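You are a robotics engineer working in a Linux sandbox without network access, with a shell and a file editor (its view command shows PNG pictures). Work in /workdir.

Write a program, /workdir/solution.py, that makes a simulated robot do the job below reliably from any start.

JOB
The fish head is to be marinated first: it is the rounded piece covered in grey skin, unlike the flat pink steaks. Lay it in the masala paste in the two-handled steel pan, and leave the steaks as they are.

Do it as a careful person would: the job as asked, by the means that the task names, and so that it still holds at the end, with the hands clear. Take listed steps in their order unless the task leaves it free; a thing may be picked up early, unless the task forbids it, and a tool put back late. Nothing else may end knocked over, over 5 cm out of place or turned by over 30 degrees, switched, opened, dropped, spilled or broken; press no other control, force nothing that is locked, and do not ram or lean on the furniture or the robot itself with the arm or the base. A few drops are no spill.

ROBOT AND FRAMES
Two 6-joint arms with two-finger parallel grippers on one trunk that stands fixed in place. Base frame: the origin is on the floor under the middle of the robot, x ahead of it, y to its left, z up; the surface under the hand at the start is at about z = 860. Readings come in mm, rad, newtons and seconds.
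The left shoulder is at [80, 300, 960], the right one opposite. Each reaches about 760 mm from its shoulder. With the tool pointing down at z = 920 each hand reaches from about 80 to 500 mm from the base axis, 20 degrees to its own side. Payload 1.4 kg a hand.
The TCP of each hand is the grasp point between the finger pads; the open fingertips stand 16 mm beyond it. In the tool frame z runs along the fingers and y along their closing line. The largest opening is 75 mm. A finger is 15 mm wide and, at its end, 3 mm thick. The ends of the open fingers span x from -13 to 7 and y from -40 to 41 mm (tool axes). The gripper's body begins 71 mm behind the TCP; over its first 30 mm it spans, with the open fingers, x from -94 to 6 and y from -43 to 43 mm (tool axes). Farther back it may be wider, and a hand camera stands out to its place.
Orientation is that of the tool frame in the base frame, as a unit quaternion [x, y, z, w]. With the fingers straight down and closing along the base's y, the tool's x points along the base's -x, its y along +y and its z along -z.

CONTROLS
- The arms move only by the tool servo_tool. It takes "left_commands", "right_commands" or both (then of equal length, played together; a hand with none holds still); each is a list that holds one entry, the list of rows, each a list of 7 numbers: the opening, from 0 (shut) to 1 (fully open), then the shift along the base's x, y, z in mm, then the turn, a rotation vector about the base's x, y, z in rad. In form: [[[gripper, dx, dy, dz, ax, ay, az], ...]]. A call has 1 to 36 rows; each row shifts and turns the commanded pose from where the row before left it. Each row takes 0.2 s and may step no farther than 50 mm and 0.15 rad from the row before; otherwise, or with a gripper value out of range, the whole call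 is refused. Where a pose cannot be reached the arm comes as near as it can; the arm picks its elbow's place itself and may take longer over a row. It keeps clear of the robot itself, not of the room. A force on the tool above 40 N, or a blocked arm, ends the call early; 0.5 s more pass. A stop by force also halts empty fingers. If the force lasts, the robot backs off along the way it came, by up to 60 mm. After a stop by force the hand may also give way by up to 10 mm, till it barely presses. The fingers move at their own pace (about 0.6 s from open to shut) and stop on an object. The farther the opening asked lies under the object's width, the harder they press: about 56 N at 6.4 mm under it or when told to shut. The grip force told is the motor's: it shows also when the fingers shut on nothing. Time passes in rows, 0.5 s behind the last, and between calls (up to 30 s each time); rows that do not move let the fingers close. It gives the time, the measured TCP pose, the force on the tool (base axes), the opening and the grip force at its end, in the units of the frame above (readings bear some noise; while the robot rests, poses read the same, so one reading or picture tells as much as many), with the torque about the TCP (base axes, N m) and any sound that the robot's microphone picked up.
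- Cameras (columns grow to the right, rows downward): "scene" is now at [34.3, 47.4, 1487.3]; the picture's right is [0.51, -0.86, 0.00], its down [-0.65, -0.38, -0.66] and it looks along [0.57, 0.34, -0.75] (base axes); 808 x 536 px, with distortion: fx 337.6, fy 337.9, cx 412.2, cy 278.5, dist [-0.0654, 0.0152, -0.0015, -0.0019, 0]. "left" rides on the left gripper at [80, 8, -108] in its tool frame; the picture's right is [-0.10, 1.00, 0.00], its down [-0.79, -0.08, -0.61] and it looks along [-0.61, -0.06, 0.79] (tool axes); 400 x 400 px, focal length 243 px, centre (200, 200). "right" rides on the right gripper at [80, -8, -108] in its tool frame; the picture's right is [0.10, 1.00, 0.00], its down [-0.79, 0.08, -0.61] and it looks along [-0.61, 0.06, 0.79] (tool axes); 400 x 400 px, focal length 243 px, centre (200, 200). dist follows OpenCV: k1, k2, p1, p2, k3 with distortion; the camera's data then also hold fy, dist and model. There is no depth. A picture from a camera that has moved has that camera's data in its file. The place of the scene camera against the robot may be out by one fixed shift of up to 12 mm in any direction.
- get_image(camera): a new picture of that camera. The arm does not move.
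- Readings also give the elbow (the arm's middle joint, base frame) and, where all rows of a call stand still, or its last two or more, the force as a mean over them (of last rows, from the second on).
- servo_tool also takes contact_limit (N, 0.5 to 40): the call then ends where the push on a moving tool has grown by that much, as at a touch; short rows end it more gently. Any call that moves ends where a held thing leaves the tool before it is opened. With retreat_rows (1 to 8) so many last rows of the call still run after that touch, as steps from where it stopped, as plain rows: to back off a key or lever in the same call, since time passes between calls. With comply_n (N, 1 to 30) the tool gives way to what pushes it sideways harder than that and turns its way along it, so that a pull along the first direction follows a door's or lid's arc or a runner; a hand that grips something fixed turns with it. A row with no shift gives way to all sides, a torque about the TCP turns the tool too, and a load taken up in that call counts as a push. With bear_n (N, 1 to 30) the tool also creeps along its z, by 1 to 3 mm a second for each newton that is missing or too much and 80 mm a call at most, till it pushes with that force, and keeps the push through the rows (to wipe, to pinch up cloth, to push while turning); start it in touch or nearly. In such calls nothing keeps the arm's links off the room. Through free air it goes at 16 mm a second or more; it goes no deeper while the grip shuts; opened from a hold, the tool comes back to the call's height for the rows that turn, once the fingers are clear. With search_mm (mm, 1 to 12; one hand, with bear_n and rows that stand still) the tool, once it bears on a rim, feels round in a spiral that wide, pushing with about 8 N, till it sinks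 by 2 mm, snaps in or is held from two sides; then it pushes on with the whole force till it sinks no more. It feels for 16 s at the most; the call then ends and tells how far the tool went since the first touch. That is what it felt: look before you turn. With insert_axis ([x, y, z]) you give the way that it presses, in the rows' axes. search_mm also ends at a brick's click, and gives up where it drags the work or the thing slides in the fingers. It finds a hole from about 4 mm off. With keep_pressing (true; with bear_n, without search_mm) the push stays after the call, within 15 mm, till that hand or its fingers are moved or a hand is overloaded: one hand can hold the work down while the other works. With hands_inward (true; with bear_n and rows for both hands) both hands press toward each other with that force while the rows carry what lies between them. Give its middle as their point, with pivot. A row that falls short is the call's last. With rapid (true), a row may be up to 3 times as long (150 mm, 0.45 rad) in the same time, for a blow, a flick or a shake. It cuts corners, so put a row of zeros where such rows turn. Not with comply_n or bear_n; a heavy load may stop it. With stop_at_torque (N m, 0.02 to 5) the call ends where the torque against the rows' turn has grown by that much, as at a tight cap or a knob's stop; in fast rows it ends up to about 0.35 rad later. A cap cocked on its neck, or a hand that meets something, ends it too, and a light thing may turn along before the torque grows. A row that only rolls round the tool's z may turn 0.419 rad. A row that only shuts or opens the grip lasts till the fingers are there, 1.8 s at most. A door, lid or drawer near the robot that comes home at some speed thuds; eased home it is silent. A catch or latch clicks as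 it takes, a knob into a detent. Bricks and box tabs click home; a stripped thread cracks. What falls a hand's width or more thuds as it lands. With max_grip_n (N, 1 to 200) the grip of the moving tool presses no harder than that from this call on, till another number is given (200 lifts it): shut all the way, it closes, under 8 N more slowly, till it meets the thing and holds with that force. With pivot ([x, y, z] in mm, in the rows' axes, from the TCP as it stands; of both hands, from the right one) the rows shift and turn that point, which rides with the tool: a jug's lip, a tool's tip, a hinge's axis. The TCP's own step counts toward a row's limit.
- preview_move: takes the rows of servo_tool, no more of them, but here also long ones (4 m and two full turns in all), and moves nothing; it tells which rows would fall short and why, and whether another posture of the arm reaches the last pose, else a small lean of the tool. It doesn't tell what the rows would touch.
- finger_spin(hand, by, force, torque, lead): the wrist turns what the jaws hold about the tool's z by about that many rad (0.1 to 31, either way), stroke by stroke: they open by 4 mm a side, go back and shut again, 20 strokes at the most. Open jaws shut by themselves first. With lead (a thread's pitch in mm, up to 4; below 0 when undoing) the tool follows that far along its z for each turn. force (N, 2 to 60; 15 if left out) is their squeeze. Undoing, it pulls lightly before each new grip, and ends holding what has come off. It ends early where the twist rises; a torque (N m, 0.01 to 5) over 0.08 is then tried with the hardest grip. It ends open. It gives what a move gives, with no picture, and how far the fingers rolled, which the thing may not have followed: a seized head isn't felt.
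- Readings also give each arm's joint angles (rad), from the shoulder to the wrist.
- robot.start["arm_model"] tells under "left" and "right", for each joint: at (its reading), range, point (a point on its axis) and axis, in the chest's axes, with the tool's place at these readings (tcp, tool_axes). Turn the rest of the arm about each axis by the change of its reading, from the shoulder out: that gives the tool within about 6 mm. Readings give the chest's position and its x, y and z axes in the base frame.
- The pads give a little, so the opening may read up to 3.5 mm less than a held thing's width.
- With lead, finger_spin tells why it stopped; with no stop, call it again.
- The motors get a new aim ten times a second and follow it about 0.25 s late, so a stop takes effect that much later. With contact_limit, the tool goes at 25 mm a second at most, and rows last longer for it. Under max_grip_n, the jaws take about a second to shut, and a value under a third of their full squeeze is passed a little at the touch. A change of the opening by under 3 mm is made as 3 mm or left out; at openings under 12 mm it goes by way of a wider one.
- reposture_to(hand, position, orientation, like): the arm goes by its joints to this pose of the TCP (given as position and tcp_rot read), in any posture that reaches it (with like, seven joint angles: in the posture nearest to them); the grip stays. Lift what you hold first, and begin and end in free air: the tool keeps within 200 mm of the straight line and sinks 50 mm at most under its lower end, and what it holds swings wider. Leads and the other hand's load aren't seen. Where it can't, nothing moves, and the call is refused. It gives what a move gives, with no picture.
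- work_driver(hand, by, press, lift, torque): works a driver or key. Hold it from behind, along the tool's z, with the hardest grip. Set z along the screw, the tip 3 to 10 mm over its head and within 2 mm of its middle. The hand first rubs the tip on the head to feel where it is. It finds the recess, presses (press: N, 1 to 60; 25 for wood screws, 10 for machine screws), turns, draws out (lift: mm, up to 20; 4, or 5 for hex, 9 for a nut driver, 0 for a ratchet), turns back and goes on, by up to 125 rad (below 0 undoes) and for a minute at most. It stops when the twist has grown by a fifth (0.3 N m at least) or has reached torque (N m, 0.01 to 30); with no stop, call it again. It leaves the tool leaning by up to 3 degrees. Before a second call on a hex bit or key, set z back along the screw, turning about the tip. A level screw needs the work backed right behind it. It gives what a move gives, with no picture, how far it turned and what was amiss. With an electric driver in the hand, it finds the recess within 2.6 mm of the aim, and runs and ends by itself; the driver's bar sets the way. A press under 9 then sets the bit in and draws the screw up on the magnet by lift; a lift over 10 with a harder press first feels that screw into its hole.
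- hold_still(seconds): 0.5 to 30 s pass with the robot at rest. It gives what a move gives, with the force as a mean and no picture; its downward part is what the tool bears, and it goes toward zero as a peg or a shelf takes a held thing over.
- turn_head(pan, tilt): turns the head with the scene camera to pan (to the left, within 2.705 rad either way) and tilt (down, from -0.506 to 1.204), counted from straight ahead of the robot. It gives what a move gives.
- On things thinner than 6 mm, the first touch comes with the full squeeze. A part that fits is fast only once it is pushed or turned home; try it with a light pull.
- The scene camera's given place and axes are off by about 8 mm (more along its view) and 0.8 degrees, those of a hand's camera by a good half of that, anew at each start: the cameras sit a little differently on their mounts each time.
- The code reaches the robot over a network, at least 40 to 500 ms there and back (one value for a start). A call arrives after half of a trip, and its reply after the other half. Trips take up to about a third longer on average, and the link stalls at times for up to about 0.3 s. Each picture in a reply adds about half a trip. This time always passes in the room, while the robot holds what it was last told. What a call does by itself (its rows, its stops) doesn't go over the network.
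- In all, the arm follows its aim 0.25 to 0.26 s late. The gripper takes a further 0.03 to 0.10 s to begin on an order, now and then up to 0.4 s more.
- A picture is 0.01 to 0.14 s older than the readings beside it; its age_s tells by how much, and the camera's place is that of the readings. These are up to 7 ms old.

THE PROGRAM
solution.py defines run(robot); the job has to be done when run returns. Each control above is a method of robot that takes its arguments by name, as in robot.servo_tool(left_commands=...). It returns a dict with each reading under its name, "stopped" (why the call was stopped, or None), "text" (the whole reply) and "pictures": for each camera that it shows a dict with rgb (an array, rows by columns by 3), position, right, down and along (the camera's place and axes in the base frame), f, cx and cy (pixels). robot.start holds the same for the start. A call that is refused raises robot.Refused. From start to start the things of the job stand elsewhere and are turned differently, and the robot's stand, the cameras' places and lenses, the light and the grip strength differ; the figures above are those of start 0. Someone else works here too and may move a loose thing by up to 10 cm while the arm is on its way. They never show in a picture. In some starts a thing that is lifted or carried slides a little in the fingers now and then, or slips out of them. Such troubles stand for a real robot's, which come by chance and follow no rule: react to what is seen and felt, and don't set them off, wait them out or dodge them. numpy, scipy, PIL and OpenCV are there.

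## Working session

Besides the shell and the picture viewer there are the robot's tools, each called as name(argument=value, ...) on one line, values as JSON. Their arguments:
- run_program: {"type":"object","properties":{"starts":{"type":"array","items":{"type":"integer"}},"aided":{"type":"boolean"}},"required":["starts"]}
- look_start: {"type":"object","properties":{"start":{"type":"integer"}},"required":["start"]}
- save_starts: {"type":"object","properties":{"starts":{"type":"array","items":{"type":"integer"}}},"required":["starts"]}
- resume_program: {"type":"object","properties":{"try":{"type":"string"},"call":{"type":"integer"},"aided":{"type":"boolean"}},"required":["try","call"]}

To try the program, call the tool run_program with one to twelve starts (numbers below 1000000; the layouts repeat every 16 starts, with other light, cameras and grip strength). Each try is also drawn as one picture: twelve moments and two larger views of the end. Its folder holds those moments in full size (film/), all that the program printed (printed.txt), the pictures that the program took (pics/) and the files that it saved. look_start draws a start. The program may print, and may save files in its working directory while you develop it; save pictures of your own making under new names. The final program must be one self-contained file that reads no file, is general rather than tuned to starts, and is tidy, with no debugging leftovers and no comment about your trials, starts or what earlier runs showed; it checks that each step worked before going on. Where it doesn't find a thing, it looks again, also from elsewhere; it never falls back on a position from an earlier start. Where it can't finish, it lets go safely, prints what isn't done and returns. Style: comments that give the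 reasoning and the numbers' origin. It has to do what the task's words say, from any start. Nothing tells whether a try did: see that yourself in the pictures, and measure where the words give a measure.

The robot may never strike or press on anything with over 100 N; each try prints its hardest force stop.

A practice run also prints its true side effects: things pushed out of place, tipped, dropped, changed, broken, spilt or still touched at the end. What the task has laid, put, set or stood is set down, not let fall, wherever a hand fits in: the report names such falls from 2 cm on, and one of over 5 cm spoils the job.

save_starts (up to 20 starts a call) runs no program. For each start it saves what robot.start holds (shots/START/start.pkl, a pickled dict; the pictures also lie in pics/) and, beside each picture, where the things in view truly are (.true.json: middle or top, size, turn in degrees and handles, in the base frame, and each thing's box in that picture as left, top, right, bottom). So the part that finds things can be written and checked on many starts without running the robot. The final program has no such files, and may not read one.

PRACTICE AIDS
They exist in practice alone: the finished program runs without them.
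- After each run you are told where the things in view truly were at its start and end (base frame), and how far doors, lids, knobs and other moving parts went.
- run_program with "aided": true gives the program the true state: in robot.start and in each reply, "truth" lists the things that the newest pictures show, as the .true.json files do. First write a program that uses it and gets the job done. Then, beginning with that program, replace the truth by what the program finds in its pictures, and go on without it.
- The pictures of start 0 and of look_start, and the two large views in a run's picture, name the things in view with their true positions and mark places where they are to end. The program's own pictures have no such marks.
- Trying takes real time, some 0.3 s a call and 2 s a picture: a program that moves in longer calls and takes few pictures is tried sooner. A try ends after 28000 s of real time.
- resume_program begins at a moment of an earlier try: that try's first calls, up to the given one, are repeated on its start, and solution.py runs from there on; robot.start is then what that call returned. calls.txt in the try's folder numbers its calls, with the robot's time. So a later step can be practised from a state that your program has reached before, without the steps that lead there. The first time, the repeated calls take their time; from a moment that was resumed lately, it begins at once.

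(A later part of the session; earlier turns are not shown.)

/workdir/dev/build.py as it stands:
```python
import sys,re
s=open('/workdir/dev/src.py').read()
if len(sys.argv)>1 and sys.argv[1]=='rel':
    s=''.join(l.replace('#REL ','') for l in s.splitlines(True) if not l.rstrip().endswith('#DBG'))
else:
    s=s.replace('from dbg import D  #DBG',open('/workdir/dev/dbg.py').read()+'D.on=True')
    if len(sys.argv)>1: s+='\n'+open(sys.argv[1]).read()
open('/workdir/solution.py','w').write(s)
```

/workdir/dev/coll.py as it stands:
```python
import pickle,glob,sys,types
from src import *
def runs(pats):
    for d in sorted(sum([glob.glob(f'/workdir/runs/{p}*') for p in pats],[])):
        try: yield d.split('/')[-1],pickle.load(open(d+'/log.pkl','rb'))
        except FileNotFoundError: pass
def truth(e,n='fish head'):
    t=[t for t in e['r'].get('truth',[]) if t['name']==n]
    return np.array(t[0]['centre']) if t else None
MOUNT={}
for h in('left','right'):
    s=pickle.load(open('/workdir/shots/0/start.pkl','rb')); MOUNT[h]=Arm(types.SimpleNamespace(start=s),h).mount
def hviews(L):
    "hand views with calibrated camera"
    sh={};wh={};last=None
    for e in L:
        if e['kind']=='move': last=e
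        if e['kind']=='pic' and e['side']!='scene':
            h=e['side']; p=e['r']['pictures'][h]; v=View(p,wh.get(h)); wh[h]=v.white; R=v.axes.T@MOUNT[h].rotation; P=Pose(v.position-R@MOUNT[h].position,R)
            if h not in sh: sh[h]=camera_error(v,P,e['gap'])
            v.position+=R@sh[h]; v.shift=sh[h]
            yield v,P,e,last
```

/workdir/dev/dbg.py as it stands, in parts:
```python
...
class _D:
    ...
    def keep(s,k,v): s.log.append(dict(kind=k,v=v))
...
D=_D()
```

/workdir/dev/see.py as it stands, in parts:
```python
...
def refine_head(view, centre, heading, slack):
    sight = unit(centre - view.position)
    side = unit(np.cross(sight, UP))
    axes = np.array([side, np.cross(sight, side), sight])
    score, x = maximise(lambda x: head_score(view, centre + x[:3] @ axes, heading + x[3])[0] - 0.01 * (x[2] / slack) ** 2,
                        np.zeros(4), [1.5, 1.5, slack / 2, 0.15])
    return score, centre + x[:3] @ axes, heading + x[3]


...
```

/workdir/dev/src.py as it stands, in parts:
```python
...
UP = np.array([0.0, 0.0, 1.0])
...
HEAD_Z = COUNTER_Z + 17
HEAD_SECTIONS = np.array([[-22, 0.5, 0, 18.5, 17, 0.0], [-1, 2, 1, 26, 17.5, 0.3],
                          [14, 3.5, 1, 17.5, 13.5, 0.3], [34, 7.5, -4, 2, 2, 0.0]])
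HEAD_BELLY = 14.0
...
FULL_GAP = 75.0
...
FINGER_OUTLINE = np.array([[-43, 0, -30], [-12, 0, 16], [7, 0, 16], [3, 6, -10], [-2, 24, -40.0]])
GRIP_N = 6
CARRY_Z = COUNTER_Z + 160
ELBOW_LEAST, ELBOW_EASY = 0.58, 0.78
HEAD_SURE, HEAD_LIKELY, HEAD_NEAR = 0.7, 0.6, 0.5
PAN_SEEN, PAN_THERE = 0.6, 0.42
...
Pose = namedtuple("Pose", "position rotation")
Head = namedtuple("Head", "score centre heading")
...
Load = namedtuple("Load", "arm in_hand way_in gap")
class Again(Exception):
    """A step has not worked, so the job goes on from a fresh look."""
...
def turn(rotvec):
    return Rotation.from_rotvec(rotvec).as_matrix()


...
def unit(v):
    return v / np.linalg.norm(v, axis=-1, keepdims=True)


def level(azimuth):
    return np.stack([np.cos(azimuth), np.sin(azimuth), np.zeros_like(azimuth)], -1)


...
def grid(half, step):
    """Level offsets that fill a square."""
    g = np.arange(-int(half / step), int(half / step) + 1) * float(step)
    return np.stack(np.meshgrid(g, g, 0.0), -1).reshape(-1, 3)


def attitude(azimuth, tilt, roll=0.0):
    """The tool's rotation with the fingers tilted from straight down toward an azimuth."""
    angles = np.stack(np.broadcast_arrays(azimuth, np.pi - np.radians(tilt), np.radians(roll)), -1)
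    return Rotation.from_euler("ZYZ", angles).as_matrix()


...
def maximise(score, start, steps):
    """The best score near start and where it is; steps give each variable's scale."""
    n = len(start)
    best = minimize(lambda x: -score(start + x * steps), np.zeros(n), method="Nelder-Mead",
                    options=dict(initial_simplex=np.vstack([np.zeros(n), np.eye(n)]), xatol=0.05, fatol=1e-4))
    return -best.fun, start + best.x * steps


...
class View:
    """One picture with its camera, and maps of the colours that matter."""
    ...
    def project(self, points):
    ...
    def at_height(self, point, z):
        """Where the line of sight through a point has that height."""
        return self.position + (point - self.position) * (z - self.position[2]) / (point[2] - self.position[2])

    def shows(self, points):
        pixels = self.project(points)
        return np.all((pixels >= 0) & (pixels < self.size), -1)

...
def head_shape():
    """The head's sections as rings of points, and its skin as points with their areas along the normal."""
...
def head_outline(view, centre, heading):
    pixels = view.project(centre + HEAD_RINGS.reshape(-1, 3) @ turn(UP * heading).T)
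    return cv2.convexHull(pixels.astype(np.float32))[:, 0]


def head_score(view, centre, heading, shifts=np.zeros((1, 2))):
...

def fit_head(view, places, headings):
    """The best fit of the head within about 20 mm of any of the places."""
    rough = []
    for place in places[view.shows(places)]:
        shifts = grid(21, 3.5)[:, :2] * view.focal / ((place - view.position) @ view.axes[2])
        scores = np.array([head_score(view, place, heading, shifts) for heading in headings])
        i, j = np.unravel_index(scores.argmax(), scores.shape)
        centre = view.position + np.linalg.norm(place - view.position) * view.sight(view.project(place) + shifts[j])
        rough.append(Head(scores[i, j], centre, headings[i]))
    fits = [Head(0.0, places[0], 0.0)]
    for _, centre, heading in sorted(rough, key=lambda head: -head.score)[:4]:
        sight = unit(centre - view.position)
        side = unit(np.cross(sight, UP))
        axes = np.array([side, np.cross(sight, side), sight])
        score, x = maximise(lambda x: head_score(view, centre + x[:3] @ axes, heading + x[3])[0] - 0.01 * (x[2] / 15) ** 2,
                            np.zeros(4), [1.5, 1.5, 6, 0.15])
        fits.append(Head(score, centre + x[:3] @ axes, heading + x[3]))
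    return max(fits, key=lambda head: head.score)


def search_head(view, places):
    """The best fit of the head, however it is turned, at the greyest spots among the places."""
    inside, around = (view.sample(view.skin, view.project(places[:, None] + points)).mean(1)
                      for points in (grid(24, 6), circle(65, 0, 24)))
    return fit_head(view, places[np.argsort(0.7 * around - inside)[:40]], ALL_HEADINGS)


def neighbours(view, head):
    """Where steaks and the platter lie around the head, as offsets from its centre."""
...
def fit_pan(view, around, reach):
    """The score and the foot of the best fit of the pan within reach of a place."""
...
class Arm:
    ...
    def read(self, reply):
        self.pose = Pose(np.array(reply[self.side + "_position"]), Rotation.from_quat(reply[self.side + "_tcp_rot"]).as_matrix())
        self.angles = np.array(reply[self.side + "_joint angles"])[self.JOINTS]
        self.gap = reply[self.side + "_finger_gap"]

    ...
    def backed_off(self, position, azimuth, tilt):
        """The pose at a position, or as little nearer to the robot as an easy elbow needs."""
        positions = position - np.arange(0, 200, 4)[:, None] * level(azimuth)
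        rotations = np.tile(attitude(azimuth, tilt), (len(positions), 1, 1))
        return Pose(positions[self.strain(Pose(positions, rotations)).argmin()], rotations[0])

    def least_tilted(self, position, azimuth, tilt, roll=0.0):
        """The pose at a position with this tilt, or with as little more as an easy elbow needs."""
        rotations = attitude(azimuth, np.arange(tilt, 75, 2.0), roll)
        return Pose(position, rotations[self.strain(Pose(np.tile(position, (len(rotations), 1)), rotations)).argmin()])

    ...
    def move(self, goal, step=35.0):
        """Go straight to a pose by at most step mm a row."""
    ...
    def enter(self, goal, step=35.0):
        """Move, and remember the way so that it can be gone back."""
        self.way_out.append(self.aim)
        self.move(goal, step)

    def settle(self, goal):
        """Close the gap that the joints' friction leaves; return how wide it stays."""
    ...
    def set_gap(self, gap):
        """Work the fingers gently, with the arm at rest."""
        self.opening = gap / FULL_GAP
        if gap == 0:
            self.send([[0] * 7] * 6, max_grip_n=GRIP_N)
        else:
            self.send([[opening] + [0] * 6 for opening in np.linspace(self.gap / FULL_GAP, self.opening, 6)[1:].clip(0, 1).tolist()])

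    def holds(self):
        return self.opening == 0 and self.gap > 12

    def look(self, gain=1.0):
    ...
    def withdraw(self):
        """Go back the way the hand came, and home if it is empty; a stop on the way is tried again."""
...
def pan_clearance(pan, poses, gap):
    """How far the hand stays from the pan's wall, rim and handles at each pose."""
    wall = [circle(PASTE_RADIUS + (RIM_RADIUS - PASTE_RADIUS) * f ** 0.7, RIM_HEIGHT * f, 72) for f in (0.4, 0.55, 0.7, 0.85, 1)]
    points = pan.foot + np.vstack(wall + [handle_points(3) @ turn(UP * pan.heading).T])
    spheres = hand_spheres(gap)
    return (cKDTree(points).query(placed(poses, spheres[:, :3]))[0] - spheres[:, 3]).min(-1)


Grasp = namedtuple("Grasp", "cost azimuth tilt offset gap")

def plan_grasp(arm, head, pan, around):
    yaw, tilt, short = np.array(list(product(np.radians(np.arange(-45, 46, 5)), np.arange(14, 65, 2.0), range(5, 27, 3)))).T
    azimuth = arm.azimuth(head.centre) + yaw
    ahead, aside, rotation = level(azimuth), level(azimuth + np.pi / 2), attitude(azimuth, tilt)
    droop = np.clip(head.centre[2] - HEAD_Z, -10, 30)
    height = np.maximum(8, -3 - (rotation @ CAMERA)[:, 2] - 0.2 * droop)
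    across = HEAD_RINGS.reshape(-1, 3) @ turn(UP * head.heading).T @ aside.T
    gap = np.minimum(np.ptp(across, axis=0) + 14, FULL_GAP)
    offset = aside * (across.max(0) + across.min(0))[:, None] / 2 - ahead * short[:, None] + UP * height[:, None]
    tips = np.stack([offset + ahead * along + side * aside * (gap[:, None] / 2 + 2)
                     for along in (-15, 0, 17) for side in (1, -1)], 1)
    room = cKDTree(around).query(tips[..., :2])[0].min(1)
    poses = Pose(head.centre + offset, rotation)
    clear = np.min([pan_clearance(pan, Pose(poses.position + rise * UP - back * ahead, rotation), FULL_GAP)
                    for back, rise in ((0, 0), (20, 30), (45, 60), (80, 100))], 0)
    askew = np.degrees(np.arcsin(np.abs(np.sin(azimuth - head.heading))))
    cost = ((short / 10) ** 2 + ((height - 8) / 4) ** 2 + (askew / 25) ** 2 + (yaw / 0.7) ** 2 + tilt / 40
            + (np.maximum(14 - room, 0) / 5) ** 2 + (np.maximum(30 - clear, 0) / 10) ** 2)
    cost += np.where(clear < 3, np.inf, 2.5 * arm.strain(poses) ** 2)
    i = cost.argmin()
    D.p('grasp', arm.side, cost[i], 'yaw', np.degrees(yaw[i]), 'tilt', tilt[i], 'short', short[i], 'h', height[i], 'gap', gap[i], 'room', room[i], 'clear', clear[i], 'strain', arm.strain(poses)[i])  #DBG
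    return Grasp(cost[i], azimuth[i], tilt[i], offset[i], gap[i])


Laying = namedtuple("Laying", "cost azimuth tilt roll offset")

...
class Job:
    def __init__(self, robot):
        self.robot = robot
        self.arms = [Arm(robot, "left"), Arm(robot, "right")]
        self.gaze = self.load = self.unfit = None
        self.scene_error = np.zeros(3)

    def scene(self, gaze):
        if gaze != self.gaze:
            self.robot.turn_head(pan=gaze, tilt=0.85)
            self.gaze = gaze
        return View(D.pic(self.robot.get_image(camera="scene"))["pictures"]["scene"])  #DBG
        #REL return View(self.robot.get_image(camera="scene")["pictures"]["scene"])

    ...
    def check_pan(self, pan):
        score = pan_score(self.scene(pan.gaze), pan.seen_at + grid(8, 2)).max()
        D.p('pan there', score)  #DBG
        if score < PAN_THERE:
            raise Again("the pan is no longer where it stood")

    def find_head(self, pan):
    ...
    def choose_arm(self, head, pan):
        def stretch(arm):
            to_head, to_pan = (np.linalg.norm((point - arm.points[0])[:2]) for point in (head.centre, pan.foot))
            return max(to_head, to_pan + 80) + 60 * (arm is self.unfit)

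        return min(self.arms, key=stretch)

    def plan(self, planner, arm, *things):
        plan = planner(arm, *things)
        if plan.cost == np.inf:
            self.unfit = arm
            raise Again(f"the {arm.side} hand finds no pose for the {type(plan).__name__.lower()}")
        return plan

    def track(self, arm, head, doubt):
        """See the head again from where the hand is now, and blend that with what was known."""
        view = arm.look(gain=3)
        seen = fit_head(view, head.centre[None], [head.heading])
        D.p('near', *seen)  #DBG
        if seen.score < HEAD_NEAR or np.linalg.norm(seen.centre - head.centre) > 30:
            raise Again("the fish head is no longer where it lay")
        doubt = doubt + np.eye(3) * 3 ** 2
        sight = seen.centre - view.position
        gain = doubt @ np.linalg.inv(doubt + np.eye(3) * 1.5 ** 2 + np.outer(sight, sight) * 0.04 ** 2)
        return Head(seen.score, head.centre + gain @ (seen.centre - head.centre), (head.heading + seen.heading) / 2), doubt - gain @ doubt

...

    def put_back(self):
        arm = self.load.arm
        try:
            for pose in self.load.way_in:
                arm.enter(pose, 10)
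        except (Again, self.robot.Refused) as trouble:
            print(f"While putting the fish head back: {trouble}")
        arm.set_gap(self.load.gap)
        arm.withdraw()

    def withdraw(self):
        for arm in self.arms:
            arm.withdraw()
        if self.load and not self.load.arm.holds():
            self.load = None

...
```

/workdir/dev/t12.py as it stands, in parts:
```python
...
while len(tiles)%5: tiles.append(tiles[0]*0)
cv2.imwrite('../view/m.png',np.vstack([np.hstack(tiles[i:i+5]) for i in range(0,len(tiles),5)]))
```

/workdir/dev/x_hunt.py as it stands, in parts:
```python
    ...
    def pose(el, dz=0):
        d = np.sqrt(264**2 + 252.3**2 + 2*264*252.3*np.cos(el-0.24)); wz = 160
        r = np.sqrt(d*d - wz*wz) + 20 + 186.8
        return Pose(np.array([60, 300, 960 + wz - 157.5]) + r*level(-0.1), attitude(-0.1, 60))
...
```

View /workdir/view/m.png

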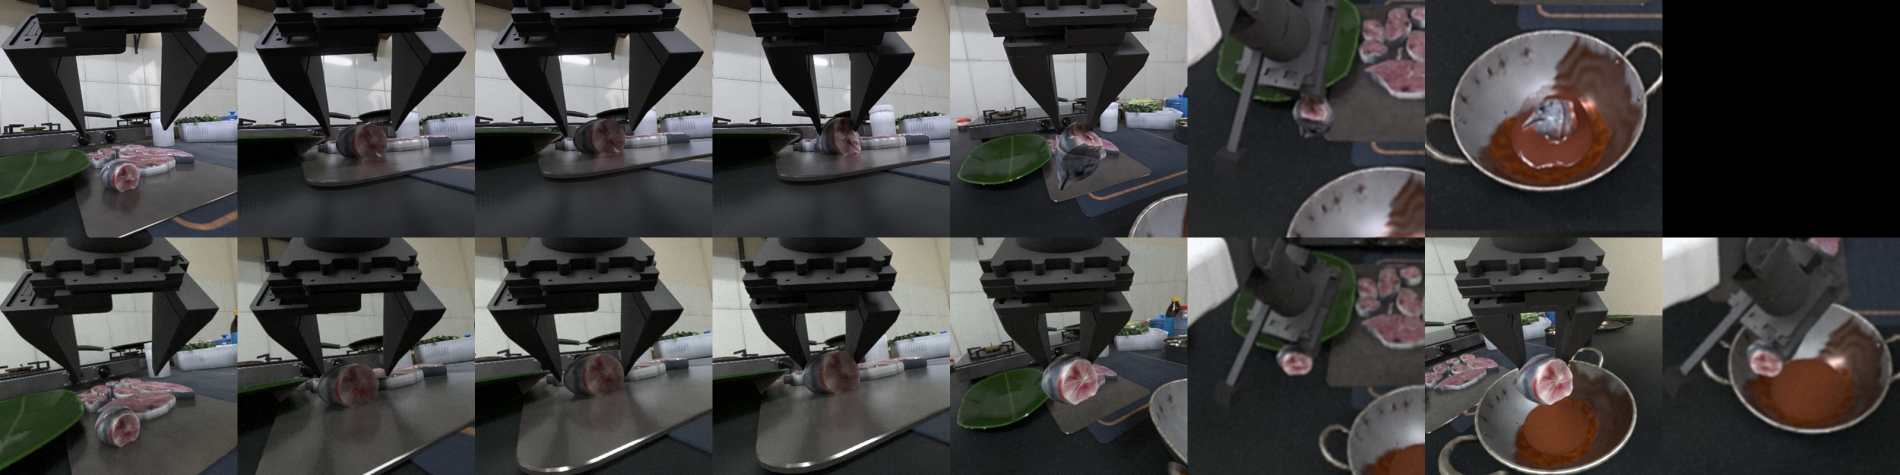

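```bash
cd /workdir/dev; cat > t14.py <<'E'
from coll import *
import re
np.set_printoptions(suppress=True,linewidth=200,precision=0)
vec=lambda l:np.array(re.search(r'\[(.*?)\]',l).group(1).split(),float)
for d,L in runs(sys.argv[1:]):
    T=open(f'../runs/{d}/log.txt').read().split('\n'); f=lambda k:[l for l in T if l.startswith(k)]
    if not f('hand pan') or not f('head '): continue
    H=vec(f('head ')[-1]); far=vec(f('far')[-1]); hp=vec(f('hand pan')[0])
    hs=[e for e in L if e['kind']=='pic' and e['side']!='scene' and 12<e['gap']<50]
    g=hs[0]; inh=(H-g['pose'][0])@g['pose'][1]; e=hs[-1]; bel=e['pose'][0]+e['pose'][1]@inh
    Ht=truth(e); S=[x for x in L if x['kind']=='pic' and x['side']=='scene'][0]; Pt=truth(S,'kadai pan')-47*UP; H0=truth(S)
    P=Pt+bel-Ht
    v=View(S['r']['pictures']['scene']); sp=v.at_height(vec(f('scene pan')[0])+72*UP,932)-72*UP; sh=v.at_height(vec(f('scene head')[0]),877)
    side=e['side']; s0=np.array([60,300 if side=='left' else -300,0]); a=unit((Pt-s0)*[1,1,0]); B=np.array([a,np.cross(UP,a),UP])
    print(d[:3],d[9:].ljust(3),'kin pan',B@(P-Pt),'kin head',H-H0,'| hand',B@(hp-P),'| scene',B@(sp-P),'| scene-far',B@(sp-(sh-far)-P),'| scene-near',B@(sp-(sh-H)-P),'headz',Ht[2],'final gap',e['gap'])
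E
python t14.py 011 012 014
```

```text
011 2   kin pan [-12.   7.  -5.] kin head [-1.  5. -4.] | hand [20. -4. -3.] | scene [9. 9. 5.] | scene-far [-374.  104.   22.] | scene-near [8. 1. 1.] headz 878.0 final gap 34.1
011 49  kin pan [2. 2. 4.] kin head [-3. -2. 10.] | hand [ 7.  1. -2.] | scene [-11.  14.  -4.] | scene-far [-150.  821.  -15.] | scene-near [ 1. -4.  6.] headz 878.0 final gap 32.0
011 52  kin pan [-6.  4.  2.] kin head [-1.  2.  1.] | hand [ 9. -2. -0.] | scene [17.  7. -2.] | scene-far [ -9. -18.  -1.] | scene-near [ -1. -16.  -1.] headz 879.0 final gap 31.3
012 64  kin pan [ 7. -5.  9.] kin head [ 2. -4. 18.] | hand [-1.  1.  2.] | scene [-3. 17. -9.] | scene-far [-1.  3.  9.] | scene-near [0. 2. 9.] headz 882.0 final gap 34.0
012 65  kin pan [5. 0. 4.] kin head [ 0. -3. 10.] | hand [ 4.  4. -0.] | scene [11. 18. -4.] | scene-far [-6. -1. 11.] | scene-near [-11.  -5.   6.] headz 879.0 final gap 33.8
012 67  kin pan [ 1. -3.  8.] kin head [-1. -3. 13.] | hand [ 4. -5. -2.] | scene [10. 16. -8.] | scene-far [ 8. -6.  3.] | scene-near [ 5. -4.  5.] headz 879.0 final gap 36.4
012 69  kin pan [ 0. -5. 11.] kin head [-1. -1. 14.] | hand [ 5.  1. -1.] | scene [  6.  13. -11.] | scene-far [-2.  6.  4.] | scene-near [-1.  7.  3.] headz 879.0 final gap 34.4
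012 71  kin pan [ 4. -9. 17.] kin head [ 3. -3. 19.] | hand [-4.  6.  4.] | scene [-13.   1. -17.] | scene-far [ 4. 10. -0.] | scene-near [ 3. 13.  2.] headz 882.0 final gap 35.5
012 77  kin pan [-4.  5. -4.] kin head [-1.  2. -3.] | hand [ 4. -6.  0.] | scene [ 11. -13.   4.] | scene-far [ -5. -12.  -3.] | scene-near [-3. -7.  1.] headz 881.0 final gap 36.4
012 78  kin pan [ 2. -0.  4.] kin head [ 0. -2.  7.] | hand [ 2. -4.  2.] | scene [10. -0. -4.] | scene-far [-6. -5.  5.] | scene-near [-3. -2.  3.] headz 882.0 final gap 35.2
012 79  kin pan [ 6. -3. 15.] kin head [ 4.  1. 17.] | hand [-6.  2.  3.] | scene [  0.  10. -15.] | scene-far [-2. -3. -0.] | scene-near [-1.  4.  2.] headz 883.0 final gap 35.1
012 81  kin pan [1. 1. 2.] kin head [-1. -1.  9.] | hand [ 8.  5. -0.] | scene [ 7.  8. -2.] | scene-far [-14.  -0.  14.] | scene-near [-14.  -4.   7.] headz 879.0 final gap 35.7
012 84  kin pan [-9.  2.  3.] kin head [-2.  2.  0.] | hand [13.  2. -3.] | scene [15.  1. -3.] | scene-far [ 3.  3. -5.] | scene-near [ 8.  4. -3.] headz 878.0 final gap 29.9
014 69  kin pan [ 4. -9.  7.] kin head [ 1. -4.  9.] | hand [2. 4. 2.] | scene [ 2. 16. -7.] | scene-far [-3. 11.  6.] | scene-near [-1.  9.  2.] headz 882.0 final gap 35.5
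014 72  kin pan [15. -9.  8.] kin head [14. -4. 17.] | hand [ 17. -14.   9.] | scene [-17.  20.  -8.] | scene-far [20. 13.  4.] | scene-near [ 0. 17.  9.] headz 886.0 final gap 29.8
014 74  kin pan [ 17. -14.   6.] kin head [  5. -17.  15.] | hand [-1.  3.  4.] | scene [-7. 21. -6.] | scene-far [-5. 17. 19.] | scene-near [ 0. 10.  9.] headz 882.0 final gap 34.9
```

```bash
cd /workdir/dev; grep -h -A1 calib ../runs/014_start72/log.txt ../runs/012_start72/log.txt; grep near ../runs/014_start72/log.txt; cat data.py | head -30; cat > t15.py <<'E'
from coll import *
import re
np.set_printoptions(suppress=True,linewidth=200,precision=1)
O=[]
for s in list(range(16))+list(range(100,140)):
    S=pickle.load(open(f'/workdir/shots/{s}/start.pkl','rb')); import json
    T=json.load(open(glob.glob(f'/workdir/shots/{s}/pics/*scene.true.json')[0])); T=T if isinstance(T,list) else T['things']
    g=lambda n:[np.array(x['centre']) for x in T if x['name']==n]
    if not g('fish head') or not g('kadai pan'): continue
    H,P=g('fish head')[0],g('kadai pan')[0]-47*UP; v=View(S['pictures']['scene'])
    sc,ft=fit_pan(v,P,60); h=fit_head(v,H+grid(20,20),[0.])
    if sc<0.6 or h.score<0.7: continue
    a=v.at_height(ft+72*UP,932)-v.at_height(h.centre,877); b=ft-v.at_height(h.centre,ft[2]+17)
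    O.append([*(a-(P-H))[:2],*(b-(P-H))[:2],ft[2]-860,h.centre[2]-877])
O=np.array(O); print(len(O),O.mean(0),O.std(0),np.abs(O).max(0))
E
python t15.py
```

```text
calib 0.63 [-10.0 -1.5 -4.9]
far 0.68 [733 35 889] 0.04
--
calib 0.63 [-10.0 -1.5 -5.1]
far 0.73 [712 42 902] -0.03
--
calib 0.54 [-3.7 4.3 6.0]
far 0.81 [708 60 871] 0.09
near 0.78 [708 43 901] -0.02
near 0.70 [714 46 895] 0.10
near 0.63 [724 52 895] 0.11
import pickle,json,glob,numpy as np,cv2
def shots():
    for i in sorted(int(p.split('/')[-1]) for p in glob.glob('/workdir/shots/*')):
        s=pickle.load(open(f'/workdir/shots/{i}/start.pkl','rb'))
        T={t['name']:t for t in json.load(open(f'/workdir/shots/{i}/pics/000_scene.true.json'))['things']}
        yield i,s,T
def proj(p,X):
    d=np.asarray(X,float)-p['position']; z=d@p['along']; x=d@p['right']/z; y=d@p['down']/z
    if 'dist' in p:
        k1,k2,p1,p2,k3=p['dist']; r=x*x+y*y; g=1+r*(k1+r*(k2+r*k3)); x,y=x*g+2*p1*x*y+p2*(r+2*x*x),y*g+p1*(r+2*y*y)+2*p2*x*y
    return np.stack([p['cx']+p['f']*x,p['cy']+p.get('fy',p['f'])*y],-1)
def hands(tags='abcd',pat=('006','007')):
    for d in sorted(sum([glob.glob(f'/workdir/runs/{p}_*') for p in pat],[])):
        L=pickle.load(open(d+'/log.pkl','rb')); o=[]
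        for r in L:
            if r.get('tag') and r['tag'] in list(tags):
                h,p=list(r['pictures'].items())[0]; t=[t for t in r['truth'] if t['name']=='fish head']
                if t: o.append((r['tag'],h,p,np.array(t[0]['centre']),r['last']))
        yield d.split('/')[-1],L,o
def balance(rgb):
    im=rgb.astype(np.float32); L=im.mean(2); ok=im.max(2)<250
    w=im[ok&(L>np.percentile(L[ok],85))].mean(0); return im/w*w.mean()
def patch(p,im,H,half=60,s=1.):
    a=H-p['position']; a=a/np.linalg.norm(a); r=np.cross(a,[0,0,1.]); r/=np.linalg.norm(r); d=np.cross(a,r)
    g=np.arange(-half,half+1e-6,1/s); uv=proj(p,H+g[None,:,None]*r+g[:,None,None]*d).astype(np.float32)
    return cv2.remap(im,uv,None,cv2.INTER_CUBIC)
56 [ 0.8 -0.8  5.7  2.1 11.7 15.4] [5.8 3.7 3.3 2.7 8.8 6.5] [16.9 10.7 12.2  8.5 30.1 29.7]
```

```bash
cd /workdir/dev; cat > ov.py <<'E'
from coll import *
import re
# overlay of the logged fits on the hand pictures: ov.py dir...
vec=lambda l:np.array(re.search(r'\[(.*?)\]',l).group(1).split(),float)
tiles=[]
for d,L in runs(sys.argv[1:]):
    T=open(f'../runs/{d}/log.txt').read().split('\n'); pics=[e for e in L if e['kind']=='pic']; fit={}; n=None
    for l in T:
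        if l.startswith(' pic'): n=int(l.split()[1])
        if l.startswith(('far','near','scene head')): fit[n]=(vec(l),float(l.split()[-1]),l.split('[')[0])
    V={[i for i,p in enumerate(pics) if p is e][0]:v for v,P,e,last in hviews(L)}
    for n,(H,hd,txt) in fit.items():
        p=list(pics[n]['r']['pictures'].values())[0]; v=V.get(n) or View(p)
        k=v.focal[0]/np.linalg.norm(H-v.position); w=130*k; c=v.project(H); s=300/w
        M=np.array([[s,0,150-s*c[0]],[0,s,150-s*c[1]]])
        im=cv2.warpAffine(p['rgb'],M,(300,300),flags=cv2.INTER_CUBIC); im=np.clip(im*(200/np.percentile(im,97)),0,255).astype(np.uint8)
        cv2.polylines(im,[((head_outline(v,H,hd)-c)*s+150).round().astype(np.int32)],True,(0,255,0),1)
        if n in V: im=im[::-1,::-1]
        im=im[...,::-1].copy(); cv2.putText(im,f'{d[9:]}:{n} {txt}',(3,14),0,0.5,(0,255,255),1); tiles.append(im)
N=6 if len(tiles)>10 else 5
while len(tiles)%N: tiles.append(tiles[0]*0)
cv2.imwrite('../view/m.png',np.vstack([np.hstack(tiles[i:i+N]) for i in range(0,len(tiles),N)]))
E
python ov.py 014_start72 014_start74
```

```text
(no output)
```

View /workdir/view/m.png

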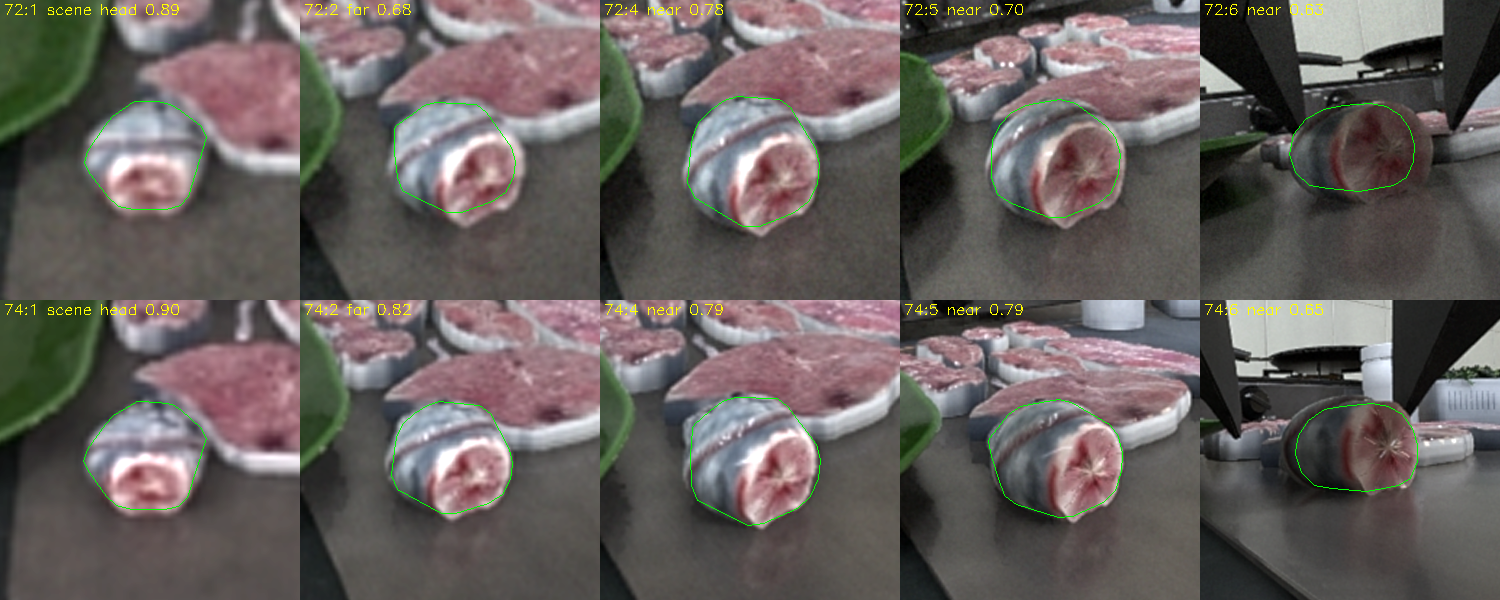

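```bash
cd /workdir/dev; cat > vs.py <<'E'
from coll import *
import os
def viewset(pats,cache='/tmp/vs.pkl'):
    "hand views of the untouched head: (run,kind,picture,white,position,truth)"
    if os.path.exists(cache): return pickle.load(open(cache,'rb'))
    O=[]
    for d,L in runs(pats):
        S=[x for x in L if x['kind']=='pic' and x['side']=='scene'][0]; H0=truth(S); fin=False
        for v,P,e,last in hviews(L):
            H=truth(e)
            if H is None or e['gap']<55 or np.linalg.norm(H-H0)>1.5: continue
            r=np.linalg.norm(H-v.position); kind=0 if r>310 else 1 if r>235 else 2 if r>170 else 3
            if kind==3 and fin: continue
            fin=kind==3
            if np.linalg.norm(P.position-e['pose'][0])>3 or not v.shows(H+np.array([[0,0,-15.],[0,0,40]])).all() or (d=='012_start74' and kind==1): continue
            O.append((d,kind,e['r']['pictures'][e['side']],v.white,v.position,H))
    pickle.dump(O,open(cache,'wb')); return O
def mk(o,gain=None):
    v=View(o[2],o[3]/(gain or (1 if o[1]==0 else 3))); v.position=o[4]; return v
E
cat > t16.py <<'E'
from vs import *
np.set_printoptions(suppress=True,linewidth=220,precision=0)
O=viewset(['011','012','014']); R=[]; F=[]
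for o in O:
    v=mk(o); H=o[5]; s=unit(H-v.position); r=np.linalg.norm(H-v.position); row=[]; fs=[]
    for k in (-0.07,0,0.07):
        f=fit_head(v,np.array([H+k*r*s+10*UP]),[0.]); row+=[(f.centre-H)@unit(f.centre-v.position),f.score]; fs.append(f)
    R.append([o[1],*row]); F.append(max(fs,key=lambda f:f.score))
R=np.array(R); pickle.dump(F,open('/tmp/F.pkl','wb'))
for k in range(4):
    m=R[R[:,0]==k]; best=m[np.arange(len(m)),1+2*m[:,2::2].argmax(1)]
    print(k,len(m),'score',m[:,2::2].max(1).mean().round(2)); print(' near',m[:,1]); print(' at  ',m[:,3]); print(' far ',m[:,5]); print(' best',best)
E
time python t16.py
```

```text
0 24 score 0.87
 near [-13. -18. -14. -13. -12. -17. -16. -18. -13. -18. -20. -22. -14. -12. -13. -12. -12. -12. -14. -10. -19. -17. -15. -12.]
 at   [ -2. -10.  -9.  -8. -10.  -9. -10.  -5.  -9. -11. -10.   9. -10.  -9.  -9.  -5.  -5. -10. -12.  -3.  -9. -12. -10.  -2.]
 far  [ 2. -7. -4. -4. 11. -5. -3. -4. -4. -7. -7. 25. -5. -4. -6.  2. -3. -5. -7.  3. -3. -7. -4.  5.]
 best [ -2. -10.  -9.  -8. -10.  -9. -10. -18.  -9. -11. -10.  25. -10.  -9.  -9.  -5.  -5. -10. -12.  -3. -19. -12. -10.  -2.]
1 12 score 0.82
 near [-16. -15.  -7. -14.  -5. -20. -10.  -8. -15. -11. -21.  -1.]
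 at   [ -2. -10.  -5. -13.  -5.  -8.  -9.  -4. -12.  -9.  -8.  -1.]
 far  [-0. -9. -1. -4. -3. -2. -3. -2. -3. -7. -1.  1.]
 best [ -2. -10.  -5. -13.  -5.  -8.  -9.  -4. -12.  -9.  -8.  -1.]
2 16 score 0.81
 near [  2.  -7.  -1.  -4.  -4.  -7.  -3. -10.  -2. -13.  -7.  -3.  -7.  -7.  -2.  -4.]
 at   [ 3. -7.  1. -3. -4. -6. -4. -5.  2. -5. -4. -0. -6. -7.  1. -2.]
 far  [ 5. 13.  7. -2. -8. -5. -3. -5.  8.  0. -4.  4. -5. -7.  4. -2.]
 best [ 5. -7.  1. -3. -4. -6. -4. -5.  2. -5. -4. -0. -6. -7.  1. -2.]
3 18 score 0.71
 near [ -8. -11. -10.  11. -10.   2.  -5. -16.  -6. -10.   3. -10.   1.   5.   2. -10. -11.  -9.]
 at   [ 1.  2.  4.  5.  6.  2.  5.  2. 10.  2. 11.  7.  2.  7.  3.  3. -0.  4.]
 far  [23.  1.  8. 17.  7.  9.  5.  4. 17.  3.  6. 16.  7. 11.  4.  9. 21.  7.]
 best [23.  2.  8. 17.  6.  9.  5.  2. 10.  2.  6. 16.  2.  7.  3.  3. 21.  7.]
real	1m0.215s
user	0m57.692s
sys	0m2.603s
```

```bash
cd /workdir/dev; cat > t17.py <<'E'
from vs import *
import src,time
np.set_printoptions(suppress=True,linewidth=220,precision=2)
O=viewset([]); V=[mk(o) for o in O]
def setm(S,b):
    src.HEAD_SECTIONS=S; src.HEAD_BELLY=b
    src.HEAD_RINGS,src.SKIN_POINTS,src.SKIN_AREAS=src.head_shape(); R=src.HEAD_RINGS
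    m=R[0].mean(0); src.CUT_POINTS=np.vstack([m+(R[0,::2]-m)*0.35,m+(R[0,1::2]-m)*0.7]); src.CUT_AREA=np.pi*S[0,3]*S[0,4]
def refit(C,wide):
    out=[]
    for o,v,c in zip(O,V,C):
        a=unit((o[5]-v.position)*[1,1,0]); B=np.array([np.cross(UP,a),UP])
        if wide:
            g=np.array([[i,j] for i in range(-20,21,2) for j in range(-14,36,2)])@B; sh=v.project(c+g)-v.project(c)
            c=c+g[src.head_score(v,c+10*UP,0.,sh-(v.project(c+10*UP)-v.project(c))).argmax()]
        s,x=maximise(lambda x:src.head_score(v,c+x@B,0.)[0],np.zeros(2),np.array([1.,1.])); out.append(c+x@B)
    return out
S=np.array([[-22,0.5,0,18.5,17,0],[-12,1.2,.5,22.8,17.5,0.15],[-1,2,1,26,17.5,0.3],[14,3.5,1,17.5,13.5,0.3],[34,7.5,-4,2,2,0.]]) if len(sys.argv)>1 else HEAD_SECTIONS.copy(); b=14.
setm(S,b); C=refit([o[5] for o in O],True)
def total(): return np.array([src.head_score(v,c,0.)[0] for v,c in zip(V,C)])
K=np.array([o[1] for o in O]); best=total().mean(); t=time.time()
for step in (1.5,1.5,1,1,1,.7,.5,.5,.5):
    for i in range(S.size+1):
        if i==0: continue
        for sg in (1,-1):
            ok=False
            while True:
                S2=S.copy(); b2=b
                if i==S.size: b2+=sg*step
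                else: S2.flat[i]+=sg*step*(0.05 if i%6==5 else 1)
                if S2[:,3:5].min()<1: break
                setm(S2,b2)
                try: s=total().mean()
                except Exception: break
                if s>best+1e-4: best,S,b,ok=s,S2,b2,True
                else: break
            if ok: break
    setm(S,b); C=refit(C,False); T=total(); best=T.mean(); print(step,best.round(3),np.array([T[K==k].mean() for k in range(4)]),int(time.time()-t),flush=True)
print(repr(S),b)
E
(timeout 560 python t17.py > /tmp/a.txt &  timeout 560 python t17.py 5 > /tmp/b.txt; wait); cat /tmp/a.txt /tmp/b.txt
```

```text
1.5 0.776 [0.86 0.79 0.79 0.64] 8
1.5 0.776 [0.86 0.79 0.79 0.64] 17
1 0.776 [0.86 0.79 0.79 0.64] 25
1 0.776 [0.86 0.79 0.79 0.64] 33
1 0.776 [0.86 0.79 0.79 0.64] 41
0.7 0.776 [0.86 0.79 0.79 0.64] 50
0.5 0.781 [0.86 0.79 0.8  0.65] 58
0.5 0.781 [0.86 0.79 0.8  0.65] 66
0.5 0.782 [0.86 0.79 0.8  0.65] 75
array([[-22.  ,   0.5 ,   0.  ,  18.5 ,  17.  ,   0.  ],
       [ -1.  ,   2.  ,   1.  ,  26.  ,  17.  ,   0.3 ],
       [ 14.  ,   3.5 ,   1.  ,  18.  ,  13.  ,   0.27],
       [ 34.  ,   5.5 ,  -4.  ,   2.  ,   3.5 ,   0.  ]]) 14.0
1.5 0.779 [0.86 0.79 0.8  0.65] 10
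1.5 0.779 [0.86 0.79 0.8  0.65] 19
1 0.788 [0.87 0.8  0.8  0.66] 28
1 0.788 [0.87 0.8  0.8  0.66] 37
1 0.788 [0.87 0.8  0.81 0.66] 48
0.7 0.788 [0.87 0.8  0.81 0.66] 58
0.5 0.788 [0.87 0.8  0.81 0.66] 68
0.5 0.788 [0.87 0.8  0.81 0.66] 77
0.5 0.788 [0.87 0.8  0.81 0.66] 87
array([[-22.  ,   0.5 ,   0.  ,  18.5 ,  17.  ,   0.  ],
       [-12.  ,   1.2 ,   0.5 ,  21.3 ,  17.5 ,   0.15],
       [ -1.  ,   2.  ,   1.  ,  26.  ,  16.5 ,   0.3 ],
       [ 14.  ,   3.5 ,   1.  ,  18.5 ,  12.5 ,   0.3 ],
       [ 34.  ,   6.  ,  -4.  ,   1.  ,   3.5 ,   0.  ]]) 14.0
```

```bash
cd /workdir/dev; python - <<'E'
s=open('src.py').read()
def rep(a,b,n=1):
    global s
    assert s.count(a)>=1,a
    s=s.replace(a,b)
rep('[-1, 2, 1, 26, 17.5, 0.3]','[-1, 2, 1, 26, 17, 0.3]'); rep('[14, 3.5, 1, 17.5, 13.5, 0.3], [34, 7.5, -4, 2, 2, 0.0]','[14, 3.5, 1, 18, 13, 0.3], [34, 6, -4, 2, 3, 0.0]')
rep('def fit_head(view, places, headings):','def fit_head(view, places, headings, slack=15.0):')
rep('0.01 * (x[2] / 15) ** 2','0.01 * (x[2] / slack) ** 2'); rep('[1.5, 1.5, 6, 0.15]','[1.5, 1.5, 0.4 * slack, 0.15]')
rep('Grasp = namedtuple("Grasp", "cost azimuth tilt offset gap")','Grasp = namedtuple("Grasp", "cost weakness azimuth tilt offset gap")')
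rep('np.maximum(8, -3 -','np.maximum(7, -3 -')
rep('''    cost = ((short / 10) ** 2 + ((height - 8) / 4) ** 2 + (askew''','''    weakness = ((short - 5) / 6) ** 2 + ((height - 7) / 2.5) ** 2
    cost = (weakness + (askew''')
rep('Grasp(cost[i], azimuth','Grasp(cost[i], weakness[i], azimuth')
rep("D.p('grasp', arm.side, cost[i], 'yaw'","D.p('grasp', arm.side, cost[i], 'weak', weakness[i], 'yaw'")
rep('''Laying = namedtuple''','''def worth_drawing(arm, head, pan, around, grasp):
    """Whether a weak grip had better only draw the head nearer, for a full grip afterwards."""
    if grasp.weakness < 1.5:
        return False
    step = DRAW * level(grasp.azimuth)
    end = Pose(head.centre + grasp.offset - step, attitude(grasp.azimuth, grasp.tilt))
    nearer = plan_grasp(arm, head._replace(centre=head.centre - step), pan, around + step[:2])
    D.p('draw clear', pan_clearance(pan, end, FULL_GAP))  #DBG
    return pan_clearance(pan, end, FULL_GAP) > 10 and nearer.cost < grasp.cost - 1


Laying = namedtuple''')
rep('GRIP_N = 6\n','GRIP_N = 6\nDRAW = 28.0\n')
rep('''        self.scene_error = np.zeros(3)

    def scene''','''        self.scene_error = np.zeros(3)

    def scene''')
a=s.index('    def track(self'); b=s.index('    def put_back')
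s=s[:a]+'''    def measure_pan(self, arm, pan):
        azimuth = arm.azimuth(pan.foot)
        arm.move(arm.least_tilted(pan.foot * [1, 1, 0] - 90 * level(azimuth) + CARRY_Z * UP, azimuth, 30))
        score, foot = fit_pan(arm.look(), pan.foot, 60)
        D.p('hand pan', score, foot, 'was', pan.foot)  #DBG
        self.check_pan(pan)
        if score < PAN_SEEN:
            raise Again("the hand camera does not show the pan")
        self.scene_error = pan.foot - foot
        return pan._replace(foot=foot)

    def spot_head(self, arm, guess):
        azimuth = arm.azimuth(guess)
        arm.move(arm.backed_off(guess - 170 * level(azimuth) + 160 * UP, azimuth, 40))
        view = arm.look()
        head = search_head(view, guess + grid(120, 40))
        D.p('far', *head)  #DBG
        if head.score < HEAD_LIKELY or np.linalg.norm(head.centre - guess) > 70:
            raise Again("the hand camera does not show the fish head where it lay")
        return head, neighbours(view, head)

    def track(self, arm, head, doubt):
        """See the head again from where the hand is now, and blend that with what was known."""
        view = arm.look(gain=3)
        sight = head.centre - view.position
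        doubt = doubt + np.eye(3) * 3 ** 2
        seen = fit_head(view, head.centre[None], [head.heading], np.sqrt(unit(sight) @ doubt @ unit(sight)))
        D.p('near', *seen)  #DBG
        if seen.score < HEAD_NEAR:
            raise Again("the fish head is no longer where it lay")
        gain = doubt @ np.linalg.inv(doubt + np.eye(3) * 1.5 ** 2 + np.outer(sight, sight) * 0.03 ** 2)
        return Head(seen.score, head.centre + gain @ (seen.centre - head.centre), (head.heading + seen.heading) / 2), doubt - gain @ doubt

    def pick(self, pan):
        guess = self.find_head(pan)
        arm = self.choose_arm(guess, pan)
        arm.set_gap(FULL_GAP)
        pan = self.measure_pan(arm, pan)
        head, around = self.spot_head(arm, guess.centre - self.scene_error)
        self.check_pan(pan)
        doubt = np.eye(3) * 10 ** 2
        for back, rise in ((75, 110), (35, 55)):
            grasp = self.plan(plan_grasp, arm, head, pan, around)
            position = head.centre + grasp.offset - back * level(grasp.azimuth) + rise * UP
            arm.enter(arm.backed_off(position, grasp.azimuth, max(grasp.tilt - rise / 10, 20)), 20)
            head, doubt = self.track(arm, head, doubt)
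        grasp = self.plan(plan_grasp, arm, head, pan, around)
        ahead, rotation = level(grasp.azimuth), attitude(grasp.azimuth, grasp.tilt)
        D.keep('around', around)  #DBG
        draw = worth_drawing(arm, head, pan, around, grasp)
        arm.set_gap(grasp.gap)
        arm.enter(arm.backed_off(head.centre + grasp.offset + 25 * UP - 20 * ahead, grasp.azimuth, grasp.tilt), 12)
        arm.move(Pose(head.centre + grasp.offset, rotation), 6)
        head, doubt = self.track(arm, head, doubt)
        D.p('head', *head)  #DBG
        if arm.settle(Pose(head.centre + grasp.offset, rotation)) > 10:
            raise Again("the fingers do not get down around the fish head")
        arm.look()  #DBG
        arm.set_gap(0)
        arm.look()  #DBG
        if not arm.holds():
            arm.set_gap(grasp.gap)
            raise Again("the fingers have shut on nothing")
        if draw:
            try:
                arm.move(Pose(arm.pose.position - DRAW * ahead + 12 * UP, arm.aim.rotation), 4)
                arm.look()  #DBG
            finally:
                arm.set_gap(grasp.gap)
                arm.look()  #DBG
            raise Again("the fish head lay too far off for a full grip and has been drawn nearer")
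        in_hand = Pose((head.centre - arm.pose.position) @ arm.pose.rotation, arm.pose.rotation.T @ turn(UP * head.heading))
        self.load = Load(arm, in_hand, arm.way_out + [arm.aim], grasp.gap)
        arm.withdraw()
        arm.look()  #DBG

    def check_load(self):
        if not self.load.arm.holds():
            raise Again("the fish head has slipped out of the fingers")

    def lay(self, pan):
        arm, gap = self.load.arm, 62
        pan = pan._replace(foot=pan.foot - self.scene_error)
        laying = self.plan(plan_laying, arm, pan, self.load.in_hand, gap)
        spot, bearing = pan.foot + laying.offset, (laying.azimuth, laying.tilt, laying.roll)
        for rise, step in ((CARRY_Z - spot[2], 25), (45, 15), (0, 6)):
            self.check_load()
            self.check_pan(pan)
            arm.enter(arm.least_tilted(spot + rise * UP, *bearing) if rise else Pose(spot, attitude(*bearing)), step)
        if arm.settle(Pose(spot, attitude(*bearing))) > 15:
            raise Again("the hand does not get down into the pan")
        arm.look()  #DBG
        self.check_pan(pan)
        arm.set_gap(gap)
        arm.look()  #DBG
        del arm.way_out[:-2]

'''+s[b:]
open('src.py','w').write(s)
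E
python build.py; python -c "import src"
```

```text
(no output)
```

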